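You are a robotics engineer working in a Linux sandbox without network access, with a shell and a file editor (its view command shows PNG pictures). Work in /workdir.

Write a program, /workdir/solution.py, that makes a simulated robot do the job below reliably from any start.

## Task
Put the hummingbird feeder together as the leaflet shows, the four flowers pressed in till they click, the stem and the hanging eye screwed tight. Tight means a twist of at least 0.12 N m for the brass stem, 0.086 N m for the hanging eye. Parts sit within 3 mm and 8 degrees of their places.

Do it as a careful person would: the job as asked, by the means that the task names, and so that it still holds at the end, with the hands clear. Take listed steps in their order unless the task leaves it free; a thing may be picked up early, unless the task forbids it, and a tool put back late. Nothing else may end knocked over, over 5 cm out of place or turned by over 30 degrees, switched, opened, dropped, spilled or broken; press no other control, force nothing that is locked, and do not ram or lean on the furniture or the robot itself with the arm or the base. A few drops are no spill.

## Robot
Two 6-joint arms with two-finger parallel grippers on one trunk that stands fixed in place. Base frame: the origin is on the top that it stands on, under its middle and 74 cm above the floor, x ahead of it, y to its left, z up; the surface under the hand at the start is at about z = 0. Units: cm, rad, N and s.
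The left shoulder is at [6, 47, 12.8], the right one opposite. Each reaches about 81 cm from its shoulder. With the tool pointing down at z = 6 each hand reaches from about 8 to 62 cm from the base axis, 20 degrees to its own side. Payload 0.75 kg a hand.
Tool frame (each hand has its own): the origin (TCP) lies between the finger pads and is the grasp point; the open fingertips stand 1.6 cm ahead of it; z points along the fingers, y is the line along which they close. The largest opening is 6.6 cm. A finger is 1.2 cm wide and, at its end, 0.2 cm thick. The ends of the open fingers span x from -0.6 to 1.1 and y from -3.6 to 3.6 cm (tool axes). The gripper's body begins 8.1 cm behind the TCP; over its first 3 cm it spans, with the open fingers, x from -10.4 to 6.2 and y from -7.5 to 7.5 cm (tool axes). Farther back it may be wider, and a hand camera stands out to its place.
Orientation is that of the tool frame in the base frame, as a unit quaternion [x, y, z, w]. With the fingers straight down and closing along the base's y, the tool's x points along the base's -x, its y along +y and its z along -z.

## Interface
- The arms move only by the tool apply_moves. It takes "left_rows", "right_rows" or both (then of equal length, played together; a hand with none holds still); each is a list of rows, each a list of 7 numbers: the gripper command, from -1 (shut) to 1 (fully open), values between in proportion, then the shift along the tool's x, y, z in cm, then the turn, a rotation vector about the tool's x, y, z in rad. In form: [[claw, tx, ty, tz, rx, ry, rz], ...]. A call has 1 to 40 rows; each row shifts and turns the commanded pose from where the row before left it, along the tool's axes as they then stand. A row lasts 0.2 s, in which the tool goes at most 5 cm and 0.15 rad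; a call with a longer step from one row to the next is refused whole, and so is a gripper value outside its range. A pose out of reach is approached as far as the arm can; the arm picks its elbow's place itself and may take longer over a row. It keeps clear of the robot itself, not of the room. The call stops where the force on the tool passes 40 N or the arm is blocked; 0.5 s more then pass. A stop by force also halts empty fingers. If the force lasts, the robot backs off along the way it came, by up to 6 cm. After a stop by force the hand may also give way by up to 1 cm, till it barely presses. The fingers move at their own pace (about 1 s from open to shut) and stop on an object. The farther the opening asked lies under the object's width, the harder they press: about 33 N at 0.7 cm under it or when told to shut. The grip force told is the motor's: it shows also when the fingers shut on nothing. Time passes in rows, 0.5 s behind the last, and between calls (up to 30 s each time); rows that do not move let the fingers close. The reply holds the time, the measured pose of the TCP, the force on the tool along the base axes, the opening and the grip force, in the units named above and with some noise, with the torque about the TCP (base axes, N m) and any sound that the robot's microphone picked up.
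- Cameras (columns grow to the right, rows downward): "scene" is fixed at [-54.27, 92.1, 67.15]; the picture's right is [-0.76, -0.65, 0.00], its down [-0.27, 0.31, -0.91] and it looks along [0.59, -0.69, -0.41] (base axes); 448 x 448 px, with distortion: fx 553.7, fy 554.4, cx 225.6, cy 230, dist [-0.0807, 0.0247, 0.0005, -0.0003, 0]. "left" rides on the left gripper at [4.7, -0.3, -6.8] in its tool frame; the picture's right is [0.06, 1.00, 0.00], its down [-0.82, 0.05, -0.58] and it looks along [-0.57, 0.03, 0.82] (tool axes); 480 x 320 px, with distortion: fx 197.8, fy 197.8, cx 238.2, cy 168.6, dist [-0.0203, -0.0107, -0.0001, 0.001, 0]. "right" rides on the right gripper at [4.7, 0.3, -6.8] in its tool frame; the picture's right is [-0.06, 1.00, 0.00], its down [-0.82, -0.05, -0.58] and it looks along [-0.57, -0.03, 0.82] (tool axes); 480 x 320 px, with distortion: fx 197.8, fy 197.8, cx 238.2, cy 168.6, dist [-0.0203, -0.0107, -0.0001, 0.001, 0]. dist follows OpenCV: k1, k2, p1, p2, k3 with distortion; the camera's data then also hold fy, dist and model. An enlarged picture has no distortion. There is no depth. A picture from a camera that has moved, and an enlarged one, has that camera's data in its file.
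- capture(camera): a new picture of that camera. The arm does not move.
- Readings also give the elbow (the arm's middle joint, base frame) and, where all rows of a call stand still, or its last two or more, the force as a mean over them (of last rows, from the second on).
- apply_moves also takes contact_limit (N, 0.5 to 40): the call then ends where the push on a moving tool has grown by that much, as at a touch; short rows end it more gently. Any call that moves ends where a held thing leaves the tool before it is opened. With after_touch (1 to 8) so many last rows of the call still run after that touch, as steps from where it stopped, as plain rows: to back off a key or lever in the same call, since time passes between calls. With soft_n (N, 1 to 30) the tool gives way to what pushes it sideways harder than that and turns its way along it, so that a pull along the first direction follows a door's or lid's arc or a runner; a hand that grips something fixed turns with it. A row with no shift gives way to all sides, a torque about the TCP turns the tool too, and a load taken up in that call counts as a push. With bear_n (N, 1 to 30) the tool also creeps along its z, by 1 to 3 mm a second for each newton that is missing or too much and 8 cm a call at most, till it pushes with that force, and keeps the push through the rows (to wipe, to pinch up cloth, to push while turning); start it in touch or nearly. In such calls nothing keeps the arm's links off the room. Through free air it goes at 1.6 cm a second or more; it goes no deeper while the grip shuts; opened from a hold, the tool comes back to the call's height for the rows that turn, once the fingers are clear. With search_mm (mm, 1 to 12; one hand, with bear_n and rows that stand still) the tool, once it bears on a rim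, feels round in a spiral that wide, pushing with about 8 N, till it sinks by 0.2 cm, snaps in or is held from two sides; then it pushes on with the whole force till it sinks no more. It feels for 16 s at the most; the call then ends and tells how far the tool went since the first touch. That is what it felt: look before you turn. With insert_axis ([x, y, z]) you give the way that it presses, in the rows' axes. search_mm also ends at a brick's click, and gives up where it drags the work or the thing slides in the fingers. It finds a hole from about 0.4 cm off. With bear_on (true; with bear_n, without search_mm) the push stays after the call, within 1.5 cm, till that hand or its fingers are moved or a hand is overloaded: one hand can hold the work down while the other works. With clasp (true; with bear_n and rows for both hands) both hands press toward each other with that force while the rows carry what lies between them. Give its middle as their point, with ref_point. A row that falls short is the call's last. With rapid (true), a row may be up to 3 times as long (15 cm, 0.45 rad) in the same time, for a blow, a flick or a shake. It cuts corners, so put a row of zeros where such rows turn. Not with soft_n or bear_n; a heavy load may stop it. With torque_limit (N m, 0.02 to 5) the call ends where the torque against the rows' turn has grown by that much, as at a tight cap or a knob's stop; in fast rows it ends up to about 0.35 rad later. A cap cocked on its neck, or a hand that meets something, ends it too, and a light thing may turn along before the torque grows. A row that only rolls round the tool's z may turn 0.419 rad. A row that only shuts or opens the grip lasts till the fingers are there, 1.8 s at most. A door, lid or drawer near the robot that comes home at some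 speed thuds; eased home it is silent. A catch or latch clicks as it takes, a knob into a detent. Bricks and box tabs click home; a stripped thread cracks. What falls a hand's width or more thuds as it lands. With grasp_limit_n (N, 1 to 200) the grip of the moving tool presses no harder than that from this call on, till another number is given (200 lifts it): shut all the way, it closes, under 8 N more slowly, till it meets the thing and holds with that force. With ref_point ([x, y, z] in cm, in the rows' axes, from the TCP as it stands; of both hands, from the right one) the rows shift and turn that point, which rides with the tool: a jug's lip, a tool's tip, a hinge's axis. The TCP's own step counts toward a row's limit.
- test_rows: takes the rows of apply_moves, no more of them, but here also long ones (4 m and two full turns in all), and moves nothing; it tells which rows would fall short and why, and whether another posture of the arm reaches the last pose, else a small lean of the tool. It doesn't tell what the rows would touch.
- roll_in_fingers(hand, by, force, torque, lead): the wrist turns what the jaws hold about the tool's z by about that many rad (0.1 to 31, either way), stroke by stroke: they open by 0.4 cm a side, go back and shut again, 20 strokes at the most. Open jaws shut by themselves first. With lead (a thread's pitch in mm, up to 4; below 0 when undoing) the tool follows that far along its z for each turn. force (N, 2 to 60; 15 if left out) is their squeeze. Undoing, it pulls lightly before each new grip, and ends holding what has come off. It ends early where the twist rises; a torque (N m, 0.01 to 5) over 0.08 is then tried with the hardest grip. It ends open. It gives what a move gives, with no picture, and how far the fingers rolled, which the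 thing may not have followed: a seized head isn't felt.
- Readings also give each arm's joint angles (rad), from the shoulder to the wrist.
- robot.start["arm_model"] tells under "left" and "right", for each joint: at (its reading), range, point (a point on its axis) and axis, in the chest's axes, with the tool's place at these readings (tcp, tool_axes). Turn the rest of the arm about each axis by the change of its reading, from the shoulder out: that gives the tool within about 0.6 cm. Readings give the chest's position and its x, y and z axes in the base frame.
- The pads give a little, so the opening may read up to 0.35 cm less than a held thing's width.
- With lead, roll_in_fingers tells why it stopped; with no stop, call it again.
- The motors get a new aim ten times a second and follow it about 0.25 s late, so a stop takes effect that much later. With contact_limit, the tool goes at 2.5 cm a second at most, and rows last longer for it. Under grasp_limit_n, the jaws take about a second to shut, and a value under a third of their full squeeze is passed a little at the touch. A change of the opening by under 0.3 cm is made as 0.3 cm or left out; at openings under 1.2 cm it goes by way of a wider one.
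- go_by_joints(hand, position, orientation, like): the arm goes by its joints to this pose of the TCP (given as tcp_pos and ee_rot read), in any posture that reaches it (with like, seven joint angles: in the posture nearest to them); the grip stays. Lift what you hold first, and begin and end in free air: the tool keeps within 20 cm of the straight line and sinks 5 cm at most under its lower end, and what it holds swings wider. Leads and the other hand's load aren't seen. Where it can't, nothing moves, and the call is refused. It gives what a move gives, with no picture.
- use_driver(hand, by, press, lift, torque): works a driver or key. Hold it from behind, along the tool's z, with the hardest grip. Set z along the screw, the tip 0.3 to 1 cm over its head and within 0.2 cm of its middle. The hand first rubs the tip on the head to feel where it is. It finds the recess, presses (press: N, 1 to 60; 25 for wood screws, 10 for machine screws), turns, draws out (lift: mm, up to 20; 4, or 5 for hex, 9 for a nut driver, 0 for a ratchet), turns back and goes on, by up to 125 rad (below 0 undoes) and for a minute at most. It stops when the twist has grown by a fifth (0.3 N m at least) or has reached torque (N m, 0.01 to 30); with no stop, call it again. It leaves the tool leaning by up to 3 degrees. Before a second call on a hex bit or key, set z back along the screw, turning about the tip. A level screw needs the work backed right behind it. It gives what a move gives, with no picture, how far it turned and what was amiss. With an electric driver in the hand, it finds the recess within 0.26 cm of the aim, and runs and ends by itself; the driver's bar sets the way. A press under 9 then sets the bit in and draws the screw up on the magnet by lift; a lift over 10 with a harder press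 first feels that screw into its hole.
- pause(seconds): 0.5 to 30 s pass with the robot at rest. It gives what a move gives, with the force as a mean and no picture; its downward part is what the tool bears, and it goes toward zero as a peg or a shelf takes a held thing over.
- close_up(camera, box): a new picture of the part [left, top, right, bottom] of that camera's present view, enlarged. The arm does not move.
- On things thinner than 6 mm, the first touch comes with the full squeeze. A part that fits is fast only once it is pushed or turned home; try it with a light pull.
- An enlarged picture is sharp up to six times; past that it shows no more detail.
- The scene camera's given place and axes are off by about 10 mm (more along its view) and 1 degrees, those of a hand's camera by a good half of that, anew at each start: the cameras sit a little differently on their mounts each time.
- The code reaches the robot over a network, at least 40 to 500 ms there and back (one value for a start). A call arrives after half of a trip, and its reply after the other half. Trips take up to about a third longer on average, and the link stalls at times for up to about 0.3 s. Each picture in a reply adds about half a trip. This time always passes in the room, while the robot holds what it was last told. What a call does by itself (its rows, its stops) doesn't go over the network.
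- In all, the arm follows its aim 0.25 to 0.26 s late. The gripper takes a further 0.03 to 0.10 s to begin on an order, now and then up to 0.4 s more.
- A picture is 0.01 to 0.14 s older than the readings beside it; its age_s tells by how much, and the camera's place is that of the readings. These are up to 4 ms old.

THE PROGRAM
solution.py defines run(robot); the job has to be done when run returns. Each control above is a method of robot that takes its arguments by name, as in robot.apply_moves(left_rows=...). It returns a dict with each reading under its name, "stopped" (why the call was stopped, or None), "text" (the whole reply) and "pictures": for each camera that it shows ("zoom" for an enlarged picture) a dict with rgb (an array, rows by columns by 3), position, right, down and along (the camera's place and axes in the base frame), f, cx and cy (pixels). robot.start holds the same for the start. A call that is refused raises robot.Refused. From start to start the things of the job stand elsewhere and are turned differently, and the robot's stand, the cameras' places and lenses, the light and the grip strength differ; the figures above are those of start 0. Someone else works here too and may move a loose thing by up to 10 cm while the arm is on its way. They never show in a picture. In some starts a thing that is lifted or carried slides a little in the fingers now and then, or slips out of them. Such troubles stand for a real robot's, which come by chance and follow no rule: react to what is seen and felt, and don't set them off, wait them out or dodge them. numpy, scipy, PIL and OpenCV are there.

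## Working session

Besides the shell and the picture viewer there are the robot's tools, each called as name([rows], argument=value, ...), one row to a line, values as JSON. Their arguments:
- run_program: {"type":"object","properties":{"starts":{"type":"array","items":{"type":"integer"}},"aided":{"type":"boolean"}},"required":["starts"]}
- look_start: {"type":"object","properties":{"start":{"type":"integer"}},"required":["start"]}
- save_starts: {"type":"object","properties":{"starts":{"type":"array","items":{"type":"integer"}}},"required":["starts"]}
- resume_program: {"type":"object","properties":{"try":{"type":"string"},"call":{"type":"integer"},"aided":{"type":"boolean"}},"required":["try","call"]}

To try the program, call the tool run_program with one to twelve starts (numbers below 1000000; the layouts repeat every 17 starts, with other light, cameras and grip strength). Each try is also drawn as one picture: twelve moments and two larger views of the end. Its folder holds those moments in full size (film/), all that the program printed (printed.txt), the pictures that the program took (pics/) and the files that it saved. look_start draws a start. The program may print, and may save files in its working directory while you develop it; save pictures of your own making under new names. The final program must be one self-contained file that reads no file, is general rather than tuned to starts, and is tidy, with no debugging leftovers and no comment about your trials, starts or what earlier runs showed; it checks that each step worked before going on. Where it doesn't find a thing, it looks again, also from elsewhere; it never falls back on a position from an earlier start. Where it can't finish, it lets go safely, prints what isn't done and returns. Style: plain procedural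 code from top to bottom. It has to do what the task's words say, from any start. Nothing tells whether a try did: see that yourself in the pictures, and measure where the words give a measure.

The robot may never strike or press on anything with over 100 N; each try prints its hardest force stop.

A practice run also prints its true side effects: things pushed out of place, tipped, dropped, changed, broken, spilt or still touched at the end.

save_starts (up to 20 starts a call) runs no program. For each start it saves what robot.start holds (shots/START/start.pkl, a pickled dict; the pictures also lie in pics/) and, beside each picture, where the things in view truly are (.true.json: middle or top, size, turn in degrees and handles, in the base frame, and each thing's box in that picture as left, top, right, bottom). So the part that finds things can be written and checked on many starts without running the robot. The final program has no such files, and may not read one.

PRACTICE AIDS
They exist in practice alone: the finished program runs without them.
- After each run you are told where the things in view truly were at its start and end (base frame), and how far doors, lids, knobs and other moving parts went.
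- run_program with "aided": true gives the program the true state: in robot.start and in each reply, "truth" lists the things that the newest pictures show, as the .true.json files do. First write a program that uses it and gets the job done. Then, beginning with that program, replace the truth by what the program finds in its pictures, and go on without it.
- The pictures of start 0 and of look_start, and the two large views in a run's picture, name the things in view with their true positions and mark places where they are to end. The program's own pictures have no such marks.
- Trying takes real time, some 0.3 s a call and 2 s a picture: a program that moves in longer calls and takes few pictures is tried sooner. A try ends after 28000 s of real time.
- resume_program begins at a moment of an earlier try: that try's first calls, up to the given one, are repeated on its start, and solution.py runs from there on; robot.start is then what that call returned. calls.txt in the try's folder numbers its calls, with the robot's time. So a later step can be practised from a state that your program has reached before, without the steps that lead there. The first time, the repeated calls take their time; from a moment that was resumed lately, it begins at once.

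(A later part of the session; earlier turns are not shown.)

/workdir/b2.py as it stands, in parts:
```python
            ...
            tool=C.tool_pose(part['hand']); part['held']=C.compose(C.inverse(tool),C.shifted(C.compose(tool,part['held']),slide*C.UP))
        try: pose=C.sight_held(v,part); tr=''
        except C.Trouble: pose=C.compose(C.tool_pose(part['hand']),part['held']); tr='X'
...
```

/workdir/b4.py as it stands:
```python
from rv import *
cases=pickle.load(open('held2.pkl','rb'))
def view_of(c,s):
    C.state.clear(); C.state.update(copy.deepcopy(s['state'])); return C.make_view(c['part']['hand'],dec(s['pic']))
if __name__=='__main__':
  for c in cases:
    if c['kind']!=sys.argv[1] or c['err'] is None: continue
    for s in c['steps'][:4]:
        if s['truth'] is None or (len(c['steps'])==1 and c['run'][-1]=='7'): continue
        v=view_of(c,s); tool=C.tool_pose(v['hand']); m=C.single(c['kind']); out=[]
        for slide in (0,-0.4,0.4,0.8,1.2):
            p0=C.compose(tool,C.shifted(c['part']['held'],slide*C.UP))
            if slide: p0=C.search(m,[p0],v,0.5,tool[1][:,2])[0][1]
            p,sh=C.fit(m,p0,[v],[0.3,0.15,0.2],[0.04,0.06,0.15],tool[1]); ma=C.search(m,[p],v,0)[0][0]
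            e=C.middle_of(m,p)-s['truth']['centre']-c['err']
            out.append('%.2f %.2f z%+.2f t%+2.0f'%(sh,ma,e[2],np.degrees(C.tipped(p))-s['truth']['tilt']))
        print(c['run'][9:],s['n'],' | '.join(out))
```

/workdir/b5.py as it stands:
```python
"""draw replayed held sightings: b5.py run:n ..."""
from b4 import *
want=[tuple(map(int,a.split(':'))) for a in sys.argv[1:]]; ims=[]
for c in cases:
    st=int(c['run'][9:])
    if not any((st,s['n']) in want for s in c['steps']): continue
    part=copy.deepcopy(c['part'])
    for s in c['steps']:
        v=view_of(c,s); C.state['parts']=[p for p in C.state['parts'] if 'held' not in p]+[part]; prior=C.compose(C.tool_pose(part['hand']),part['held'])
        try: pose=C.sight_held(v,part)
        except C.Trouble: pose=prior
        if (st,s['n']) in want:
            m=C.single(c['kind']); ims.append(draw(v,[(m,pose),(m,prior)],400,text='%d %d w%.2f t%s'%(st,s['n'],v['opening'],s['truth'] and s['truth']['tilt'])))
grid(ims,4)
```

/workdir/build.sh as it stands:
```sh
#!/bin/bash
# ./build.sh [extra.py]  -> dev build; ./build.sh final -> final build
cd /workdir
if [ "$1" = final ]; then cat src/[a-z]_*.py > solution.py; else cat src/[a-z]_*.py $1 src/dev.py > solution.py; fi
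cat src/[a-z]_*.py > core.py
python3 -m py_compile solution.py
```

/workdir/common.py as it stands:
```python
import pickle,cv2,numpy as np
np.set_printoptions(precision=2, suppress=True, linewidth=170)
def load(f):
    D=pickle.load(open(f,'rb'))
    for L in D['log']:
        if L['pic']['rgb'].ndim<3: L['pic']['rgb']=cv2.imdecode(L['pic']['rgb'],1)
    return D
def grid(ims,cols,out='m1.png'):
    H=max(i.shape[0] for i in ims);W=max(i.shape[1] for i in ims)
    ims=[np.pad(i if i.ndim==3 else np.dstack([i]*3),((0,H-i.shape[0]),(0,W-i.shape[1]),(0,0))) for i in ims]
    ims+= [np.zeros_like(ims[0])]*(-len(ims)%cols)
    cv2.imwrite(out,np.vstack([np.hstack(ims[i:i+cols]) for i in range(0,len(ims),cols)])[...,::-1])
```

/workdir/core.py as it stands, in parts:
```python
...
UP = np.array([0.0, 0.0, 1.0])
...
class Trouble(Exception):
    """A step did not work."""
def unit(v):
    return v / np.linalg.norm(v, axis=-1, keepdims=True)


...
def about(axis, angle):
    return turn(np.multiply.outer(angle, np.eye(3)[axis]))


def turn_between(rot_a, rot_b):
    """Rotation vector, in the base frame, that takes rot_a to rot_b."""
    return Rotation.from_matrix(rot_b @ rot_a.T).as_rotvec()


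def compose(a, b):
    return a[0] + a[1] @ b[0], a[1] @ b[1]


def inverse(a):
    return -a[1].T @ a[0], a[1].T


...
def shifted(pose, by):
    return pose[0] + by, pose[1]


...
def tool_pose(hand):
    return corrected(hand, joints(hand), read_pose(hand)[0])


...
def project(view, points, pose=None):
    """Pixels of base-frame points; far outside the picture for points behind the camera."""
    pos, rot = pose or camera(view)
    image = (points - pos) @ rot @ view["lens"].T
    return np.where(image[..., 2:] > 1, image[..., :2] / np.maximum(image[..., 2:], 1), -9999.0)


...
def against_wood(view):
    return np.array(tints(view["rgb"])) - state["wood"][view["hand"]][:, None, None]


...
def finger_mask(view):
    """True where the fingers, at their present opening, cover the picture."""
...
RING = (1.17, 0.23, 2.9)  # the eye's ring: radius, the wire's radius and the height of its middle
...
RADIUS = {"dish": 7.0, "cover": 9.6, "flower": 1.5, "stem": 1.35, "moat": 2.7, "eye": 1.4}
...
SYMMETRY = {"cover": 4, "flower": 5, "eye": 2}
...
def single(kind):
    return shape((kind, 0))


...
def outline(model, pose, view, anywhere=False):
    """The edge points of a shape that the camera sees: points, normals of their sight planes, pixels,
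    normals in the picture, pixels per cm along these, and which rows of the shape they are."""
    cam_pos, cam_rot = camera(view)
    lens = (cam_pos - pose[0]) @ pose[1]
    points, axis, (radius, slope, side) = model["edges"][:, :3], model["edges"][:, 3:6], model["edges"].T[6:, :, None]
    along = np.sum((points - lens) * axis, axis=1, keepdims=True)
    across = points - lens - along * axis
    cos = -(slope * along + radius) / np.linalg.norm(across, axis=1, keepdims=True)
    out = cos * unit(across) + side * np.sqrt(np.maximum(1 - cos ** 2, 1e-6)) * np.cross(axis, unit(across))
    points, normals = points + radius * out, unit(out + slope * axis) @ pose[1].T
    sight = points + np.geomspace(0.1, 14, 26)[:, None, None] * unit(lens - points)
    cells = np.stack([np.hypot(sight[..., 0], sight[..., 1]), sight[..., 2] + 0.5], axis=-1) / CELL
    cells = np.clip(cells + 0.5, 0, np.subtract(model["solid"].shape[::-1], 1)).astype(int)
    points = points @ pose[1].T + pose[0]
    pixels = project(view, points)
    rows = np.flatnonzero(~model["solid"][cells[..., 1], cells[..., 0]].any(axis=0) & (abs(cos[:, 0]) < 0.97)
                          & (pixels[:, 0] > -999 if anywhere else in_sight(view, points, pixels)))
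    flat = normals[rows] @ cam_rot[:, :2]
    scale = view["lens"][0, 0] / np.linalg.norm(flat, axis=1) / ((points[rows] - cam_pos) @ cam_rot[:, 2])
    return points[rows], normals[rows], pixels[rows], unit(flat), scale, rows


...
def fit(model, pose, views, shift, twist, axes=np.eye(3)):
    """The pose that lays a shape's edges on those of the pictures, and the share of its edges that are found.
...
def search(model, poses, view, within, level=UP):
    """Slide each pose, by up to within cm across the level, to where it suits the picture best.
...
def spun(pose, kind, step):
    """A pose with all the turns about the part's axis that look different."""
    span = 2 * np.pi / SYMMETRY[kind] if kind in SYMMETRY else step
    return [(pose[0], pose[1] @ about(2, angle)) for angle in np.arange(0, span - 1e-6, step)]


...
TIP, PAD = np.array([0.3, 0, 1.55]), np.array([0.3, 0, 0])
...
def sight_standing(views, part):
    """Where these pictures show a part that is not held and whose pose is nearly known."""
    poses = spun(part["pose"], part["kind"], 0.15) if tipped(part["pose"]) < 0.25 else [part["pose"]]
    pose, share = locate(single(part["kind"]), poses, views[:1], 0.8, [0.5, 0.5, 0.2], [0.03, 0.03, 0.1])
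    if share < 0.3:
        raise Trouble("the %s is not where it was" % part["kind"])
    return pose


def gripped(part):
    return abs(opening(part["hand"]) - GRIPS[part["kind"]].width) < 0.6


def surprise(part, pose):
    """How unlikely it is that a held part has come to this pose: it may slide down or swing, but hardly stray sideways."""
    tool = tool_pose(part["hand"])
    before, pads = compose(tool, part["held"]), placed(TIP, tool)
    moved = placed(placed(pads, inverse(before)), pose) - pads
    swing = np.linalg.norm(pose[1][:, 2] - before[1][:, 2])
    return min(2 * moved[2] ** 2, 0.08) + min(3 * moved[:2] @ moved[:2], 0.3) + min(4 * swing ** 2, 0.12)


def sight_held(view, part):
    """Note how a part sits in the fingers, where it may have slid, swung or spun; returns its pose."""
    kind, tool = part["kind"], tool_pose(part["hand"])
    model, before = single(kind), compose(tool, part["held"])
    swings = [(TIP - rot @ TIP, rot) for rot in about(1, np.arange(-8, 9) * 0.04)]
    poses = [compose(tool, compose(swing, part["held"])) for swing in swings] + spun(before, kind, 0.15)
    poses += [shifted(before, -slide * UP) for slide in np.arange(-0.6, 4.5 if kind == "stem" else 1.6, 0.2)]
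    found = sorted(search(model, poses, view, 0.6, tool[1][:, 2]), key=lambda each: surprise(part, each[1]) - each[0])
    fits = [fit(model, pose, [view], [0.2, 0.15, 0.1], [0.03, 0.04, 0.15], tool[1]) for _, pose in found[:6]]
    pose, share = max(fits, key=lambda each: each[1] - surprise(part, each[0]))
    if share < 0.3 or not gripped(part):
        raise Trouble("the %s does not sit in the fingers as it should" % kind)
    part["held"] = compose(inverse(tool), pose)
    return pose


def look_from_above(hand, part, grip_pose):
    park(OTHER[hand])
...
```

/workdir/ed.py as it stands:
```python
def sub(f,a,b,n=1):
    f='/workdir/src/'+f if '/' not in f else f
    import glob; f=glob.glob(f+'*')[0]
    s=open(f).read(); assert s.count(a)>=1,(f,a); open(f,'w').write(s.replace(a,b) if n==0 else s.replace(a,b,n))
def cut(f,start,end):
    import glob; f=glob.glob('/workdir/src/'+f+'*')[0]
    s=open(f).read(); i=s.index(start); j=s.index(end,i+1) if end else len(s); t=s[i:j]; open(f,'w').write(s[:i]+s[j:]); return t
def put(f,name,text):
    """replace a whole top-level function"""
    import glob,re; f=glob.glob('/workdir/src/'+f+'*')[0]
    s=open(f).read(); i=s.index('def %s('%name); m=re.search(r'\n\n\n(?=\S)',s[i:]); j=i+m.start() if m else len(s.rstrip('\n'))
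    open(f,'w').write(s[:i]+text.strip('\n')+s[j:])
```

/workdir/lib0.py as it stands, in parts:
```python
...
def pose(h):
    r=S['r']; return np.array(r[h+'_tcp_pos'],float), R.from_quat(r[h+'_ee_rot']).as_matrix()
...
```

View /workdir/m1.png

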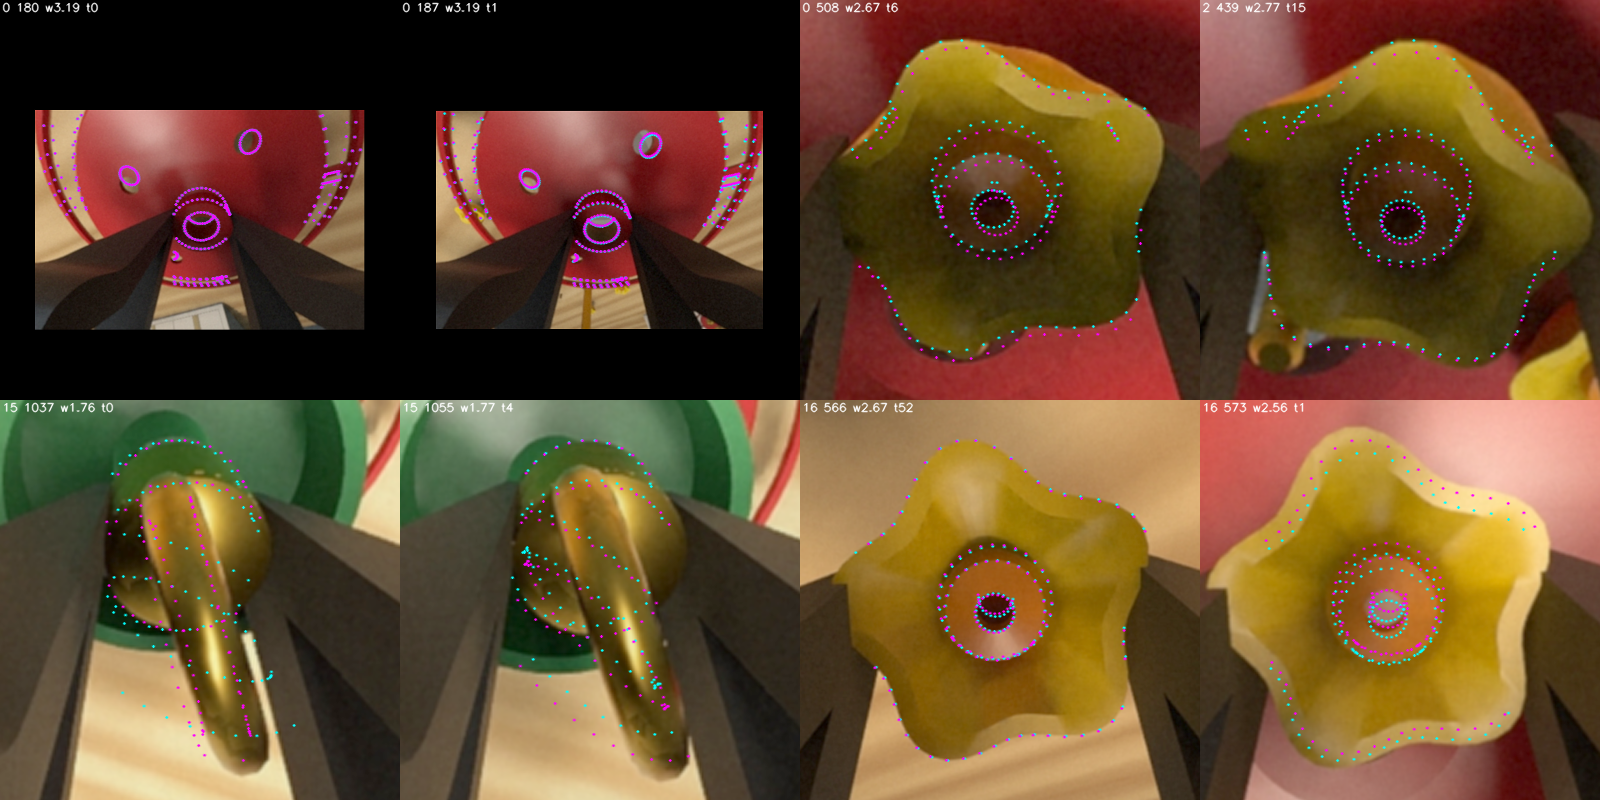

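```bash
cd /workdir; python3 - <<'E'
from ed import *
sub('i_','''    swing = np.linalg.norm(pose[1][:, 2] - before[1][:, 2])
    return min(2 * moved[2] ** 2, 0.08) + min(3 * moved[:2] @ moved[:2], 0.3) + min(4 * swing ** 2, 0.12)''','''    swing, spin = np.linalg.norm(pose[1] - before[1], axis=0)[[2, 0]]
    return np.minimum([2 * moved[2] ** 2, 3 * moved[:2] @ moved[:2], 3 * swing ** 2, spin ** 2], [0.08, 0.3, 0.08, 0.1]).sum()''')
sub('i_','[0.2, 0.15, 0.1], [0.03, 0.04, 0.15], tool[1]) for','[0.3, 0.15, 0.2], [0.04, 0.06, 0.15], tool[1]) for')
sub('i_',' + spun(before, kind, 0.15)\n',' + spun(before, kind, 0.15) * (kind != "eye")\n')
sub('i_','np.arange(-0.6, 4.5','np.arange(-0.8, 4.5')
E
./build.sh
(python3 b2.py eye,stem 0 > o1.txt; python3 b2.py eye,stem 0.5 >> o1.txt) & (python3 b2.py flower,moat,dish,cover 0 > o2.txt;  python3 b2.py flower,moat,dish,cover 0.5 >> o2.txt); wait; cat o1.txt o2.txt; python3 b2.py cover 0 | tail -1
```

```text
start2 eye 852 0.39 z+3.35 t-7
start14 eye 139 0.57 z+0.07 t-9
start15 eye 72 0.62 z-0.11 t+5
start15 eye 938 0.74 z-0.05 t+5 | 966 0.61 z-0.19 t-2 | 990 0.58 z-0.20 t+1 | 994 0.65 z-0.18 t+1 | 1016 0.71 z-0.10 t-2 | 1037 0.47 z-0.10 t+5 | 1041 0.52 z-0.01 t+9 | 1055 0.58 z+0.14 t-0 | 1059 0.63 z+0.11 t+3 | 1072 0.63 z+0.04 t-0 | 1076 0.58 z+0.15 t-3 | 1100 0.64 z+0.03 t-1
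start16 eye 1045 0.52 z-0.06 t+1 | 1071 0.56 z-0.32 t-1 | 1096 0.58 z-0.29 t+1 | 1100 0.57 z-0.34 t-0 | 1130 0.55 z-0.35 t+1
73 z [0.1  0.24 0.34] t [0.7  3.75 6.64] share [0.52 0.57 0.69]
start0 stem 563 0.69 z-0.16 t+1 | 581 0.72 z-0.34 t-1 | 597 0.71 z-0.47 t-0
start2 eye 852 0.32 z+2.90 t-0
start2 eye 970 0.71 z-0.34 t-7
start15 eye 72 0.55 z+0.49 t-4
start15 stem 541 0.71 z-0.03 t-0 | 560 0.70 z-0.22 t-1 | 576 0.68 z-0.32 t+0 | 579 0.72 z-0.37 t-0 | 589 0.69 z-0.32 t+1
start15 eye 938 0.74 z-0.05 t+5 | 966 0.57 z+0.36 t+2 | 990 0.63 z+0.27 t+3 | 994 0.69 z+0.24 t+2 | 1016 0.73 z+0.29 t-3 | 1037 0.58 z+0.19 t+3 | 1041 0.61 z+0.25 t+2 | 1055 0.57 z+0.18 t-2 | 1059 0.67 z+0.11 t+0 | 1072 0.68 z+0.12 t-2 | 1076 0.67 z+0.23 t-1 | 1100 0.71 z+0.24 t-1
start15 eye 1199 0.69 z+0.10 t+2 | 1226 0.70 z+0.26 t+2 | 1249 0.66 z+0.26 t+5
start16 eye 1045 0.52 z-0.06 t+1 | 1071 0.56 z-0.28 t-1 | 1096 0.58 z-0.29 t+1 | 1100 0.57 z-0.35 t+1 | 1130 0.55 z-0.34 t+2
73 z [0.12 0.34 0.45] t [0.93 3.6  5.02] share [0.52 0.57 0.69]
start0 cover 180X 0.18 z-0.10 t+0 | 187 0.39 z+0.08 t-1
start0 flower 500 0.81 z-0.04 t+0 | 508 0.81 z-0.47 t-0
start2 flower 432 0.65 z-0.09 t-3 | 439 0.61 z-0.27 t-10
start7 flower 433 0.80 z+0.03 t-5 | 439 0.75 z+0.06 t-5
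start16 flower 566 0.81 z-0.05 t+0 | 573 0.48 z-0.78 t+2
83 z [0.05 0.14 0.25] t [0.55 2.33 4.08] share [0.4  0.47 0.77]
start0 cover 180X 0.18 z-0.10 t+0 | 187 0.35 z+0.15 t-1
start0 flower 459 0.63 z+0.49 t-2
start0 flower 500 0.81 z-0.04 t+0 | 508 0.79 z-0.55 t-0
start2 flower 390 0.65 z+0.53 t-3
start2 flower 432 0.65 z-0.09 t-3 | 439 0.59 z-0.23 t-9
start7 flower 433 0.80 z+0.03 t-5 | 439 0.76 z+0.07 t-5
start14 flower 75 0.58 z+0.33 t-9
start16 dish 70 0.49 z-0.31 t+0
83 z [0.06 0.19 0.42] t [0.55 2.28 5.12] share [0.38 0.49 0.77]
12 z [0.05 0.1  0.12] t [0.56 1.37 1.75] share [0.25 0.4  0.54]
```

```bash
cd /workdir; cat > t7.py <<'E'
from b4 import *
for c in cases:
  if c['kind']=='cover':
    s=c['steps'][0]; v=view_of(c,s); part=copy.deepcopy(c['part']); tool=C.tool_pose(v['hand']); m=C.single('cover'); before=C.compose(tool,part['held'])
    old=C.compose(C.inverse(tool),s['old'])
    print(c['run'],s['n'],'w',v['opening'],'prior',part['held'][0],part['held'][1][:2,2],'old',old[0],old[1][:2,2],'spin %.2f'%C.turn_between(before[1],s['old'][1])[2],'%.2f'%C.fit(m,s['old'],[v],1e-4,1e-4)[1], 'surprise %.2f'%C.surprise(part,s['old']))
    p=before
    for i in range(4):
        p,sh=C.fit(m,p,[v],[0.3,0.15,0.2],[0.04,0.06,0.15],tool[1]); h=C.compose(C.inverse(tool),p); print('    ',h[0],h[1][:2,2],'%.2f'%sh)
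E
python3 t7.py
```

```text
034_start0 180 w 3.19 prior [ 0.31 -0.    2.89] [-0.01  0.  ] old [0.1  0.05 2.83] [-0.01  0.  ] spin 0.15 0.36 surprise 0.16
     [0.21 0.02 2.84] [-0.02  0.  ] 0.26
     [0.15 0.04 2.82] [-0.03  0.01] 0.33
     [0.15 0.05 2.82] [-0.03  0.01] 0.33
     [0.15 0.06 2.82] [-0.03  0.01] 0.33
034_start2 99 w 3.43 prior [0.21 0.   2.95] [-0.01 -0.  ] old [ 0.19 -0.09  2.95] [-0.    0.01] spin -0.03 0.53 surprise 0.02
     [ 0.18 -0.05  2.98] [-0.   -0.01] 0.52
     [ 0.17 -0.06  2.99] [-0. -0.] 0.55
     [ 0.16 -0.06  3.  ] [ 0. -0.] 0.54
     [ 0.16 -0.06  3.  ] [ 0. -0.] 0.55
034_start7 151 w 3.2 prior [ 0.11 -0.01  2.83] [-0.  0.] old [0.14 0.03 2.83] [-0.    0.01] spin -0.00 0.51 surprise 0.01
     [0.14 0.03 2.83] [-0.    0.01] 0.51
     [0.14 0.03 2.83] [-0.    0.01] 0.51
     [0.14 0.03 2.83] [-0.    0.01] 0.51
     [0.14 0.03 2.83] [-0.    0.01] 0.51
034_start14 213 w 3.19 prior [0.35 0.01 2.95] [-0.01 -0.01] old [0.39 0.03 2.97] [-0.   -0.01] spin -0.02 0.56 surprise 0.01
     [0.39 0.03 2.97] [-0.   -0.01] 0.56
     [0.38 0.03 2.98] [-0.   -0.01] 0.57
     [0.38 0.03 2.98] [-0.   -0.01] 0.56
     [0.38 0.03 2.98] [-0.   -0.01] 0.57
034_start15 143 w 3.39 prior [ 0.13 -0.    2.81] [0. 0.] old [0.12 0.03 2.75] [0. 0.] spin 0.01 0.57 surprise 0.01
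     [0.12 0.03 2.75] [0. 0.] 0.57
     [0.12 0.03 2.75] [0. 0.] 0.57
     [0.12 0.03 2.75] [0. 0.] 0.57
     [0.12 0.03 2.75] [0. 0.] 0.57
034_start16 181 w 3.21 prior [0.4  0.02 2.97] [-0.02 -0.01] old [ 0.46 -0.07  2.95] [-0.01  0.  ] spin 0.02 0.41 surprise 0.03
     [0.41 0.   3.03] [-0.01 -0.02] 0.40
     [0.41 0.   3.03] [-0.01 -0.02] 0.43
     [0.41 0.   3.03] [-0.01 -0.02] 0.42
     [0.41 0.   3.03] [-0.01 -0.02] 0.42
```

```bash
cd /workdir; python3 rv.py 034_start0 180 187 034_start16 181 034_start14 213
```

```text
(no output)
```

View /workdir/m1.png

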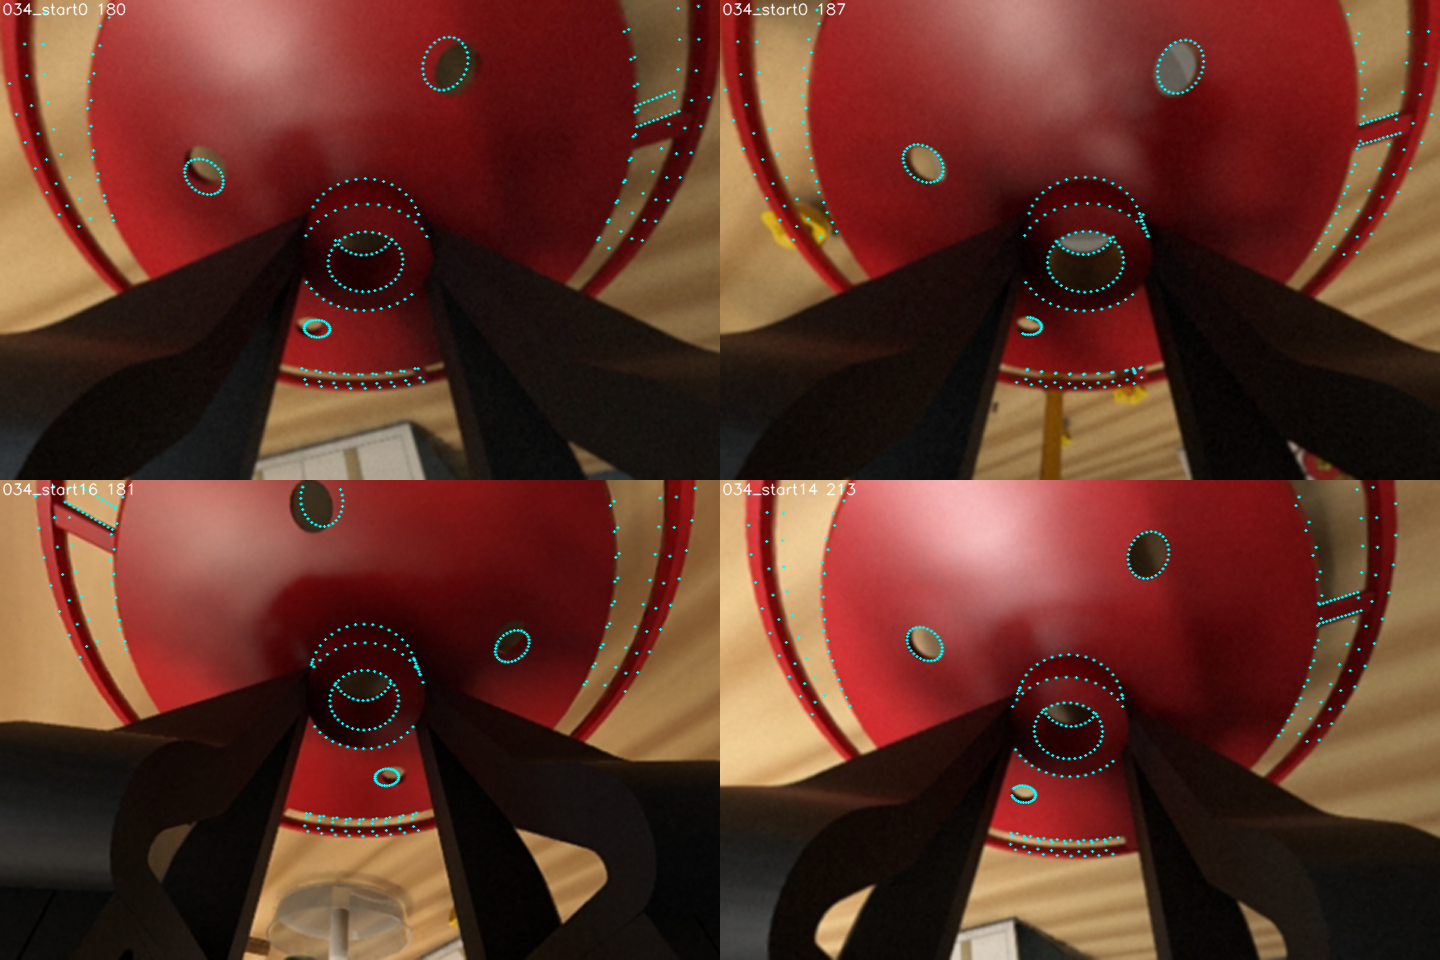

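```bash
cd /workdir; python3 - <<'E'
from ed import *
put('e_','spun','''
def spun(pose, kind, step=None):
    """A pose with all the turns about the part's axis that look different."""
    step = step or 0.25 / RADIUS[kind]
    count = int(np.pi / SYMMETRY[kind] / step) if kind in SYMMETRY else 0
    return [(pose[0], pose[1] @ about(2, step * k)) for k in range(-count, count + 1)]
''')
put('i_','sight_held','''
def sight_held(view, part):
    """Note how a part sits in the fingers, where it may have slid or, but for the eye, swung or spun; returns its pose."""
    kind, tool = part["kind"], tool_pose(part["hand"])
    model, before, play = single(kind), compose(tool, part["held"]), 0.015 if kind == "eye" else 0.05
    poses = [shifted(before, -slide * UP) for slide in np.arange(-0.8, 4.5 if kind == "stem" else 1.6, 0.2)]
    if kind != "eye":
        swings = [(TIP - rot @ TIP, rot) for rot in about(1, np.arange(-8, 9) * 0.04)]
        poses += [compose(tool, compose(swing, part["held"])) for swing in swings] + spun(before, kind)
    found = sorted(search(model, poses, view, 0.6, tool[1][:, 2]), key=lambda each: surprise(part, each[1]) - each[0])
    fits = [fit(model, pose, [view], [0.3, 0.15, 0.2], [play, play, 0.15], tool[1]) for _, pose in found[:6]]
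    pose, share = max(fits, key=lambda each: each[1] - surprise(part, each[0]))
    if share < 0.3 or not gripped(part):
        raise Trouble("the %s does not sit in the fingers as it should" % kind)
    part["held"] = compose(inverse(tool), pose)
    return pose
'''.replace('play','give'))
sub('i_','spun(part["pose"], part["kind"], 0.15) if','spun(part["pose"], part["kind"]) if')
E
./build.sh
(python3 b2.py eye,stem 0 > o1.txt; python3 b2.py eye,stem 0.5 >> o1.txt) & (python3 b2.py flower,moat,dish,cover 0 > o2.txt;  python3 b2.py flower,moat,dish,cover 0.5 >> o2.txt); wait; cat o1.txt o2.txt; python3 b2.py cover 0 | tail -1
```

```text
start2 eye 852 0.37 z+2.88 t-0
start2 eye 970 0.67 z+0.05 t-7
start15 eye 938 0.68 z+0.08 t+1 | 966 0.61 z+0.33 t-3 | 990 0.54 z-0.27 t+1 | 994 0.56 z-0.28 t+0 | 1016 0.60 z-0.27 t+1 | 1037 0.56 z-2.05 t+3 | 1041 0.52 z-2.15 t+4 | 1055 0.51 z-2.26 t+6 | 1059 0.53 z-1.59 t+9 | 1072 0.54 z-1.66 t+8 | 1076 0.55 z-1.98 t+7 | 1100 0.52 z-2.02 t+8
start16 eye 1045 0.52 z-0.07 t+0 | 1071 0.54 z-0.36 t+0 | 1096 0.54 z-0.36 t+1 | 1100 0.54 z-0.38 t+0 | 1130 0.50 z-0.45 t+2
73 z [0.08 1.36 2.14] t [0.6  4.04 7.76] share [0.51 0.53 0.67]
start0 stem 563 0.69 z-0.16 t+1 | 581 0.71 z-0.29 t-1 | 597 0.71 z-0.33 t-0
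start2 eye 852 0.38 z+2.90 t-1
start2 eye 970 0.71 z-0.32 t-7
start7 eye 800 0.70 z-0.36 t-2
start15 eye 72 0.62 z+0.37 t+1
start15 eye 938 0.68 z+0.08 t+1 | 966 0.68 z+0.13 t-3 | 990 0.52 z-0.12 t+1 | 994 0.53 z+0.12 t+0 | 1016 0.56 z-0.14 t+0 | 1037 0.36 z-0.19 t+3 | 1041 0.48 z-1.22 t+4 | 1055 0.51 z-1.25 t+5 | 1059 0.52 z-1.34 t+8 | 1072 0.58 z-1.40 t+7 | 1076 0.57 z-2.29 t+7 | 1100 0.52 z-2.34 t+8
start16 eye 1045 0.52 z-0.07 t+0 | 1071 0.53 z-0.32 t+0 | 1096 0.53 z-0.34 t+1 | 1100 0.55 z-0.49 t-0 | 1130 0.44 z-0.56 t+2
73 z [0.12 0.55 2.15] t [0.61 3.93 7.3 ] share [0.44 0.52 0.68]
start0 flower 500 0.81 z-0.04 t+0 | 508 0.80 z-0.48 t+0
start2 flower 432 0.65 z-0.08 t-1 | 439 0.64 z-0.26 t-7
start7 flower 433 0.80 z+0.03 t-6 | 439 0.75 z+0.03 t-4
start16 flower 566 0.81 z-0.05 t-0 | 573 0.48 z-0.82 t+1
83 z [0.04 0.14 0.25] t [0.53 2.33 4.61] share [0.44 0.5  0.76]
start0 flower 459 0.70 z+0.64 t-3
start0 flower 500 0.81 z-0.04 t+0 | 508 0.80 z-0.51 t-0
start2 flower 390 0.62 z+0.54 t-2
start2 flower 432 0.65 z-0.08 t-1 | 439 0.63 z-0.26 t-7
start7 flower 433 0.80 z+0.03 t-6 | 439 0.75 z+0.08 t-5
start14 flower 75 0.59 z+0.30 t-8
start15 dish 109 0.31 z+0.50 t+2
start16 dish 70 0.49 z-0.31 t+0
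83 z [0.05 0.21 0.51] t [0.53 2.29 5.19] share [0.41 0.52 0.76]
12 z [0.02 0.05 0.09] t [0.49 0.7  0.9 ] share [0.48 0.5  0.57]
```

```bash
cd /workdir; python3 - <<'E'
from ed import *
sub('e_','''    sight = points + np.geomspace(0.1, 14, 26)[:, None, None] * unit(lens - points)
''','''    sight = points + np.geomspace(0.1, np.linalg.norm(np.ptp(points, axis=0)), 30)[:, None, None] * unit(lens - points)
''')
sub('e_','''    points = points @ pose[1].T + pose[0]
    pixels = project(view, points)
    rows = np.flatnonzero(~model["solid"][cells[..., 1], cells[..., 0]].any(axis=0) & (abs(cos[:, 0]) < 0.97)
''','''    hidden = model["solid"][cells[..., 1], cells[..., 0]]
    if model["stack"][0][0] == "eye":
        hidden |= np.hypot(np.hypot(sight[..., 0], sight[..., 2] - RING[2]) - RING[0], sight[..., 1]) < 0.93 * RING[1]
    points = points @ pose[1].T + pose[0]
    pixels = project(view, points)
    rows = np.flatnonzero(~hidden.any(axis=0) & (abs(cos[:, 0]) < 0.97)
''')
E
./build.sh
(python3 b2.py eye,stem 0 > o1.txt; python3 b2.py eye 0.5 >> o1.txt) & python3 b5.py 15:938 15:966 15:990 15:994 15:1016 15:1037 15:1041 15:1055 16:1045 16:1071 16:1096 16:1130; wait; cat o1.txt
```

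```text
start2 eye 852 0.39 z+2.88 t-0
start2 eye 970 0.67 z+0.05 t-7
start15 eye 938 0.74 z-0.05 t+1 | 966 0.67 z-0.29 t-2 | 990 0.47 z-0.27 t+1 | 994 0.63 z-0.28 t+1 | 1016 0.67 z-0.19 t+1 | 1037 0.46 z-0.21 t+4 | 1041 0.52 z-1.72 t+5 | 1055 0.40 z-1.61 t+6 | 1059 0.55 z-1.75 t+9 | 1072 0.53 z-1.74 t+9 | 1076 0.45 z-1.72 t+8 | 1100 0.47 z-1.75 t+9
start16 eye 1045 0.51 z+0.02 t+0 | 1071 0.56 z-0.33 t+0 | 1096 0.56 z-0.34 t+2 | 1100 0.56 z-0.32 t+0 | 1130 0.44 z-0.34 t+2
73 z [0.1  0.34 1.74] t [0.74 4.37 8.53] share [0.44 0.51 0.69]
start2 eye 852 0.39 z+2.90 t-1
start2 eye 970 0.71 z-0.32 t-7
start7 eye 800 0.70 z-0.36 t-2
start14 eye 1911 0.73 z+0.36 t+3
start15 eye 72 0.61 z+0.37 t+1
start15 eye 938 0.74 z-0.05 t+1 | 966 0.71 z-0.23 t-2 | 990 0.38 z+0.64 t+1 | 994 0.59 z-0.62 t+1 | 1016 0.68 z-0.25 t+1 | 1037 0.47 z-0.37 t+4 | 1041 0.47 z+0.06 t+4 | 1055 0.47 z-0.86 t+6 | 1059 0.51 z-1.57 t+9 | 1072 0.53 z-2.79 t+8 | 1076 0.51 z-2.73 t+7 | 1100 0.55 z-3.01 t+8
start16 eye 1045 0.51 z+0.02 t+0 | 1071 0.51 z-0.21 t+0 | 1096 0.54 z-0.29 t+2 | 1100 0.55 z-0.46 t+0 | 1130 0.45 z-0.69 t+2
52 z [0.11 0.84 2.84] t [1.37 5.45 8.24] share [0.42 0.48 0.71]
```

View /workdir/m1.png

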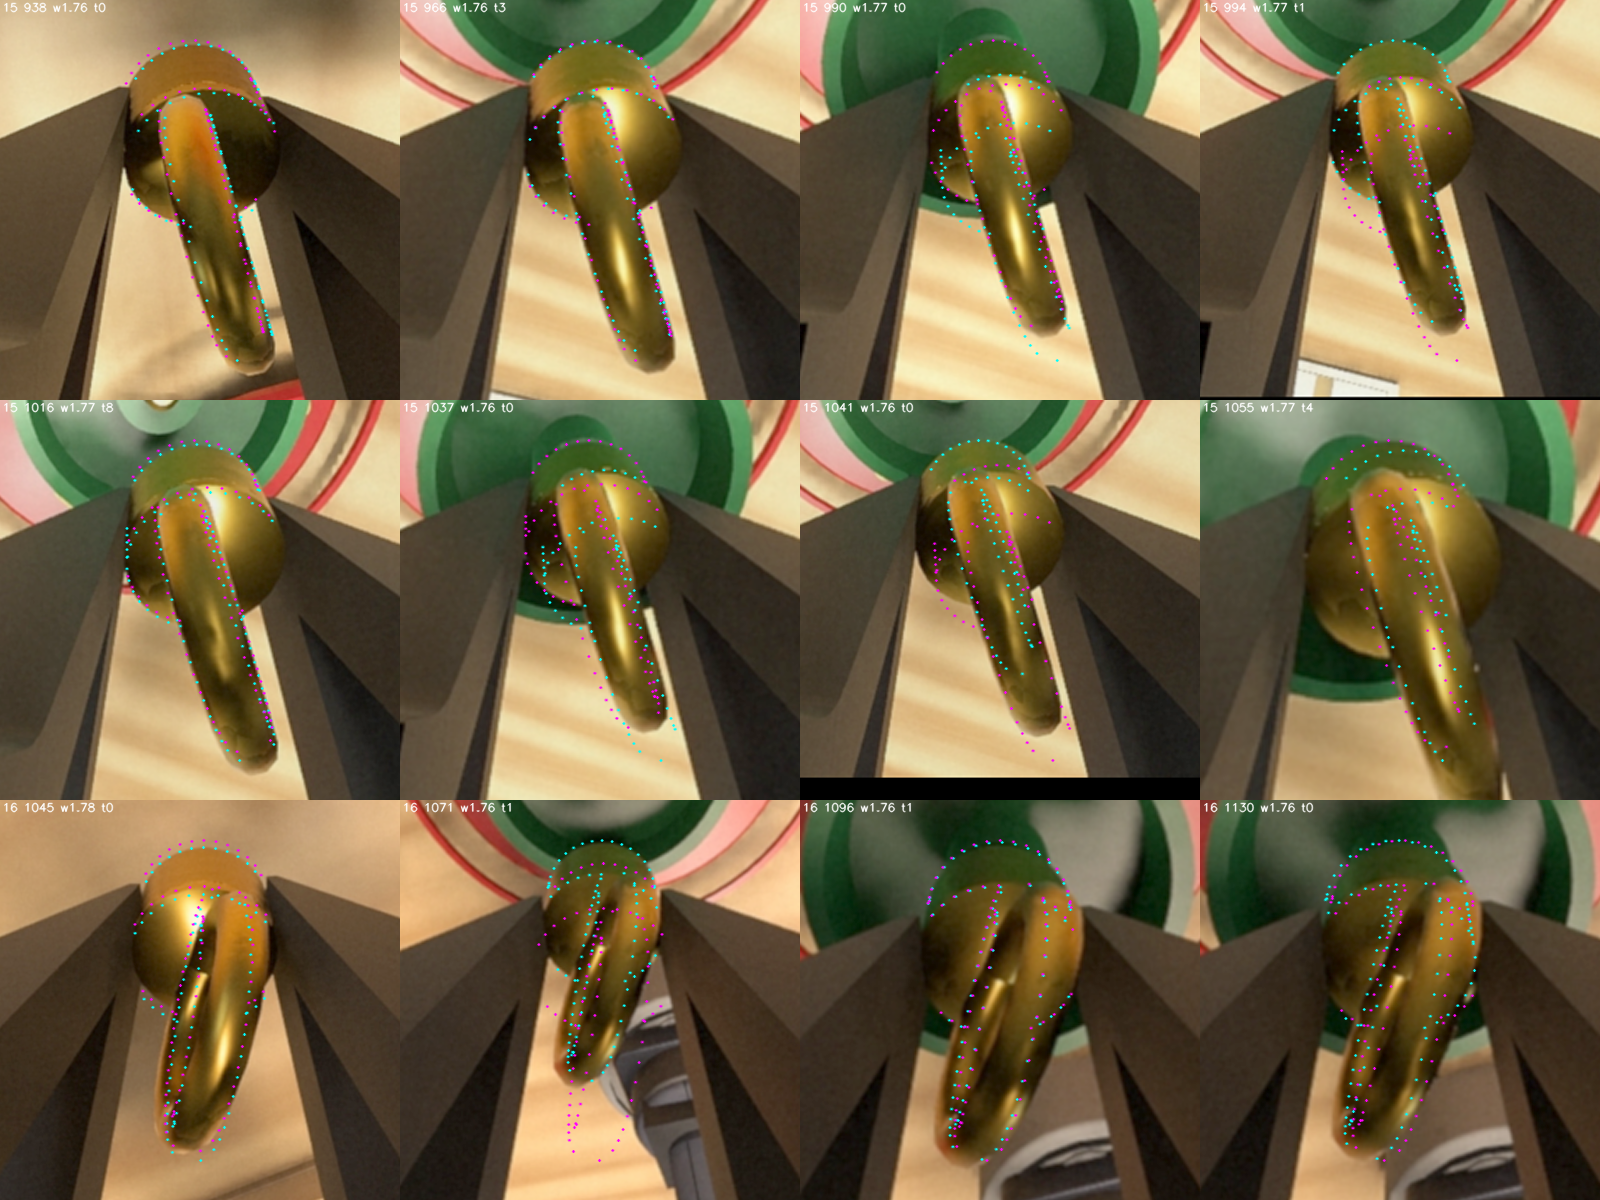

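```bash
cd /workdir; cat > t8.py <<'E'
from b4 import *
want=[(15,938),(15,966),(15,990),(15,1037),(16,1045),(16,1071),(16,1096),(7,1607),(7,1635),(7,1660),(2,1034),(2,1046),(14,1259),(2,931),(14,139),(15,72)]; ims=[]
for c in cases:
    for s in c['steps']:
        if (int(c['run'][9:]),s['n']) in want:
            v=view_of(c,s); w,g,l=C.against_wood(v)
            im=np.dstack([np.clip((g-0.15)*500,0,255),np.clip(g*150+100,0,255),np.clip((0.15-g)*500,0,255)]).astype(np.uint8)
            im[C.finger_mask(v)]//=2
            im=cv2.resize(im,(390,260)); cv2.putText(im,'%s %d'%(c['run'][9:],s['n']),(2,14),0,0.5,(255,255,255),1); ims.append(im)
grid(ims,4)
E
python3 t8.py
```

```text
(no output)
```

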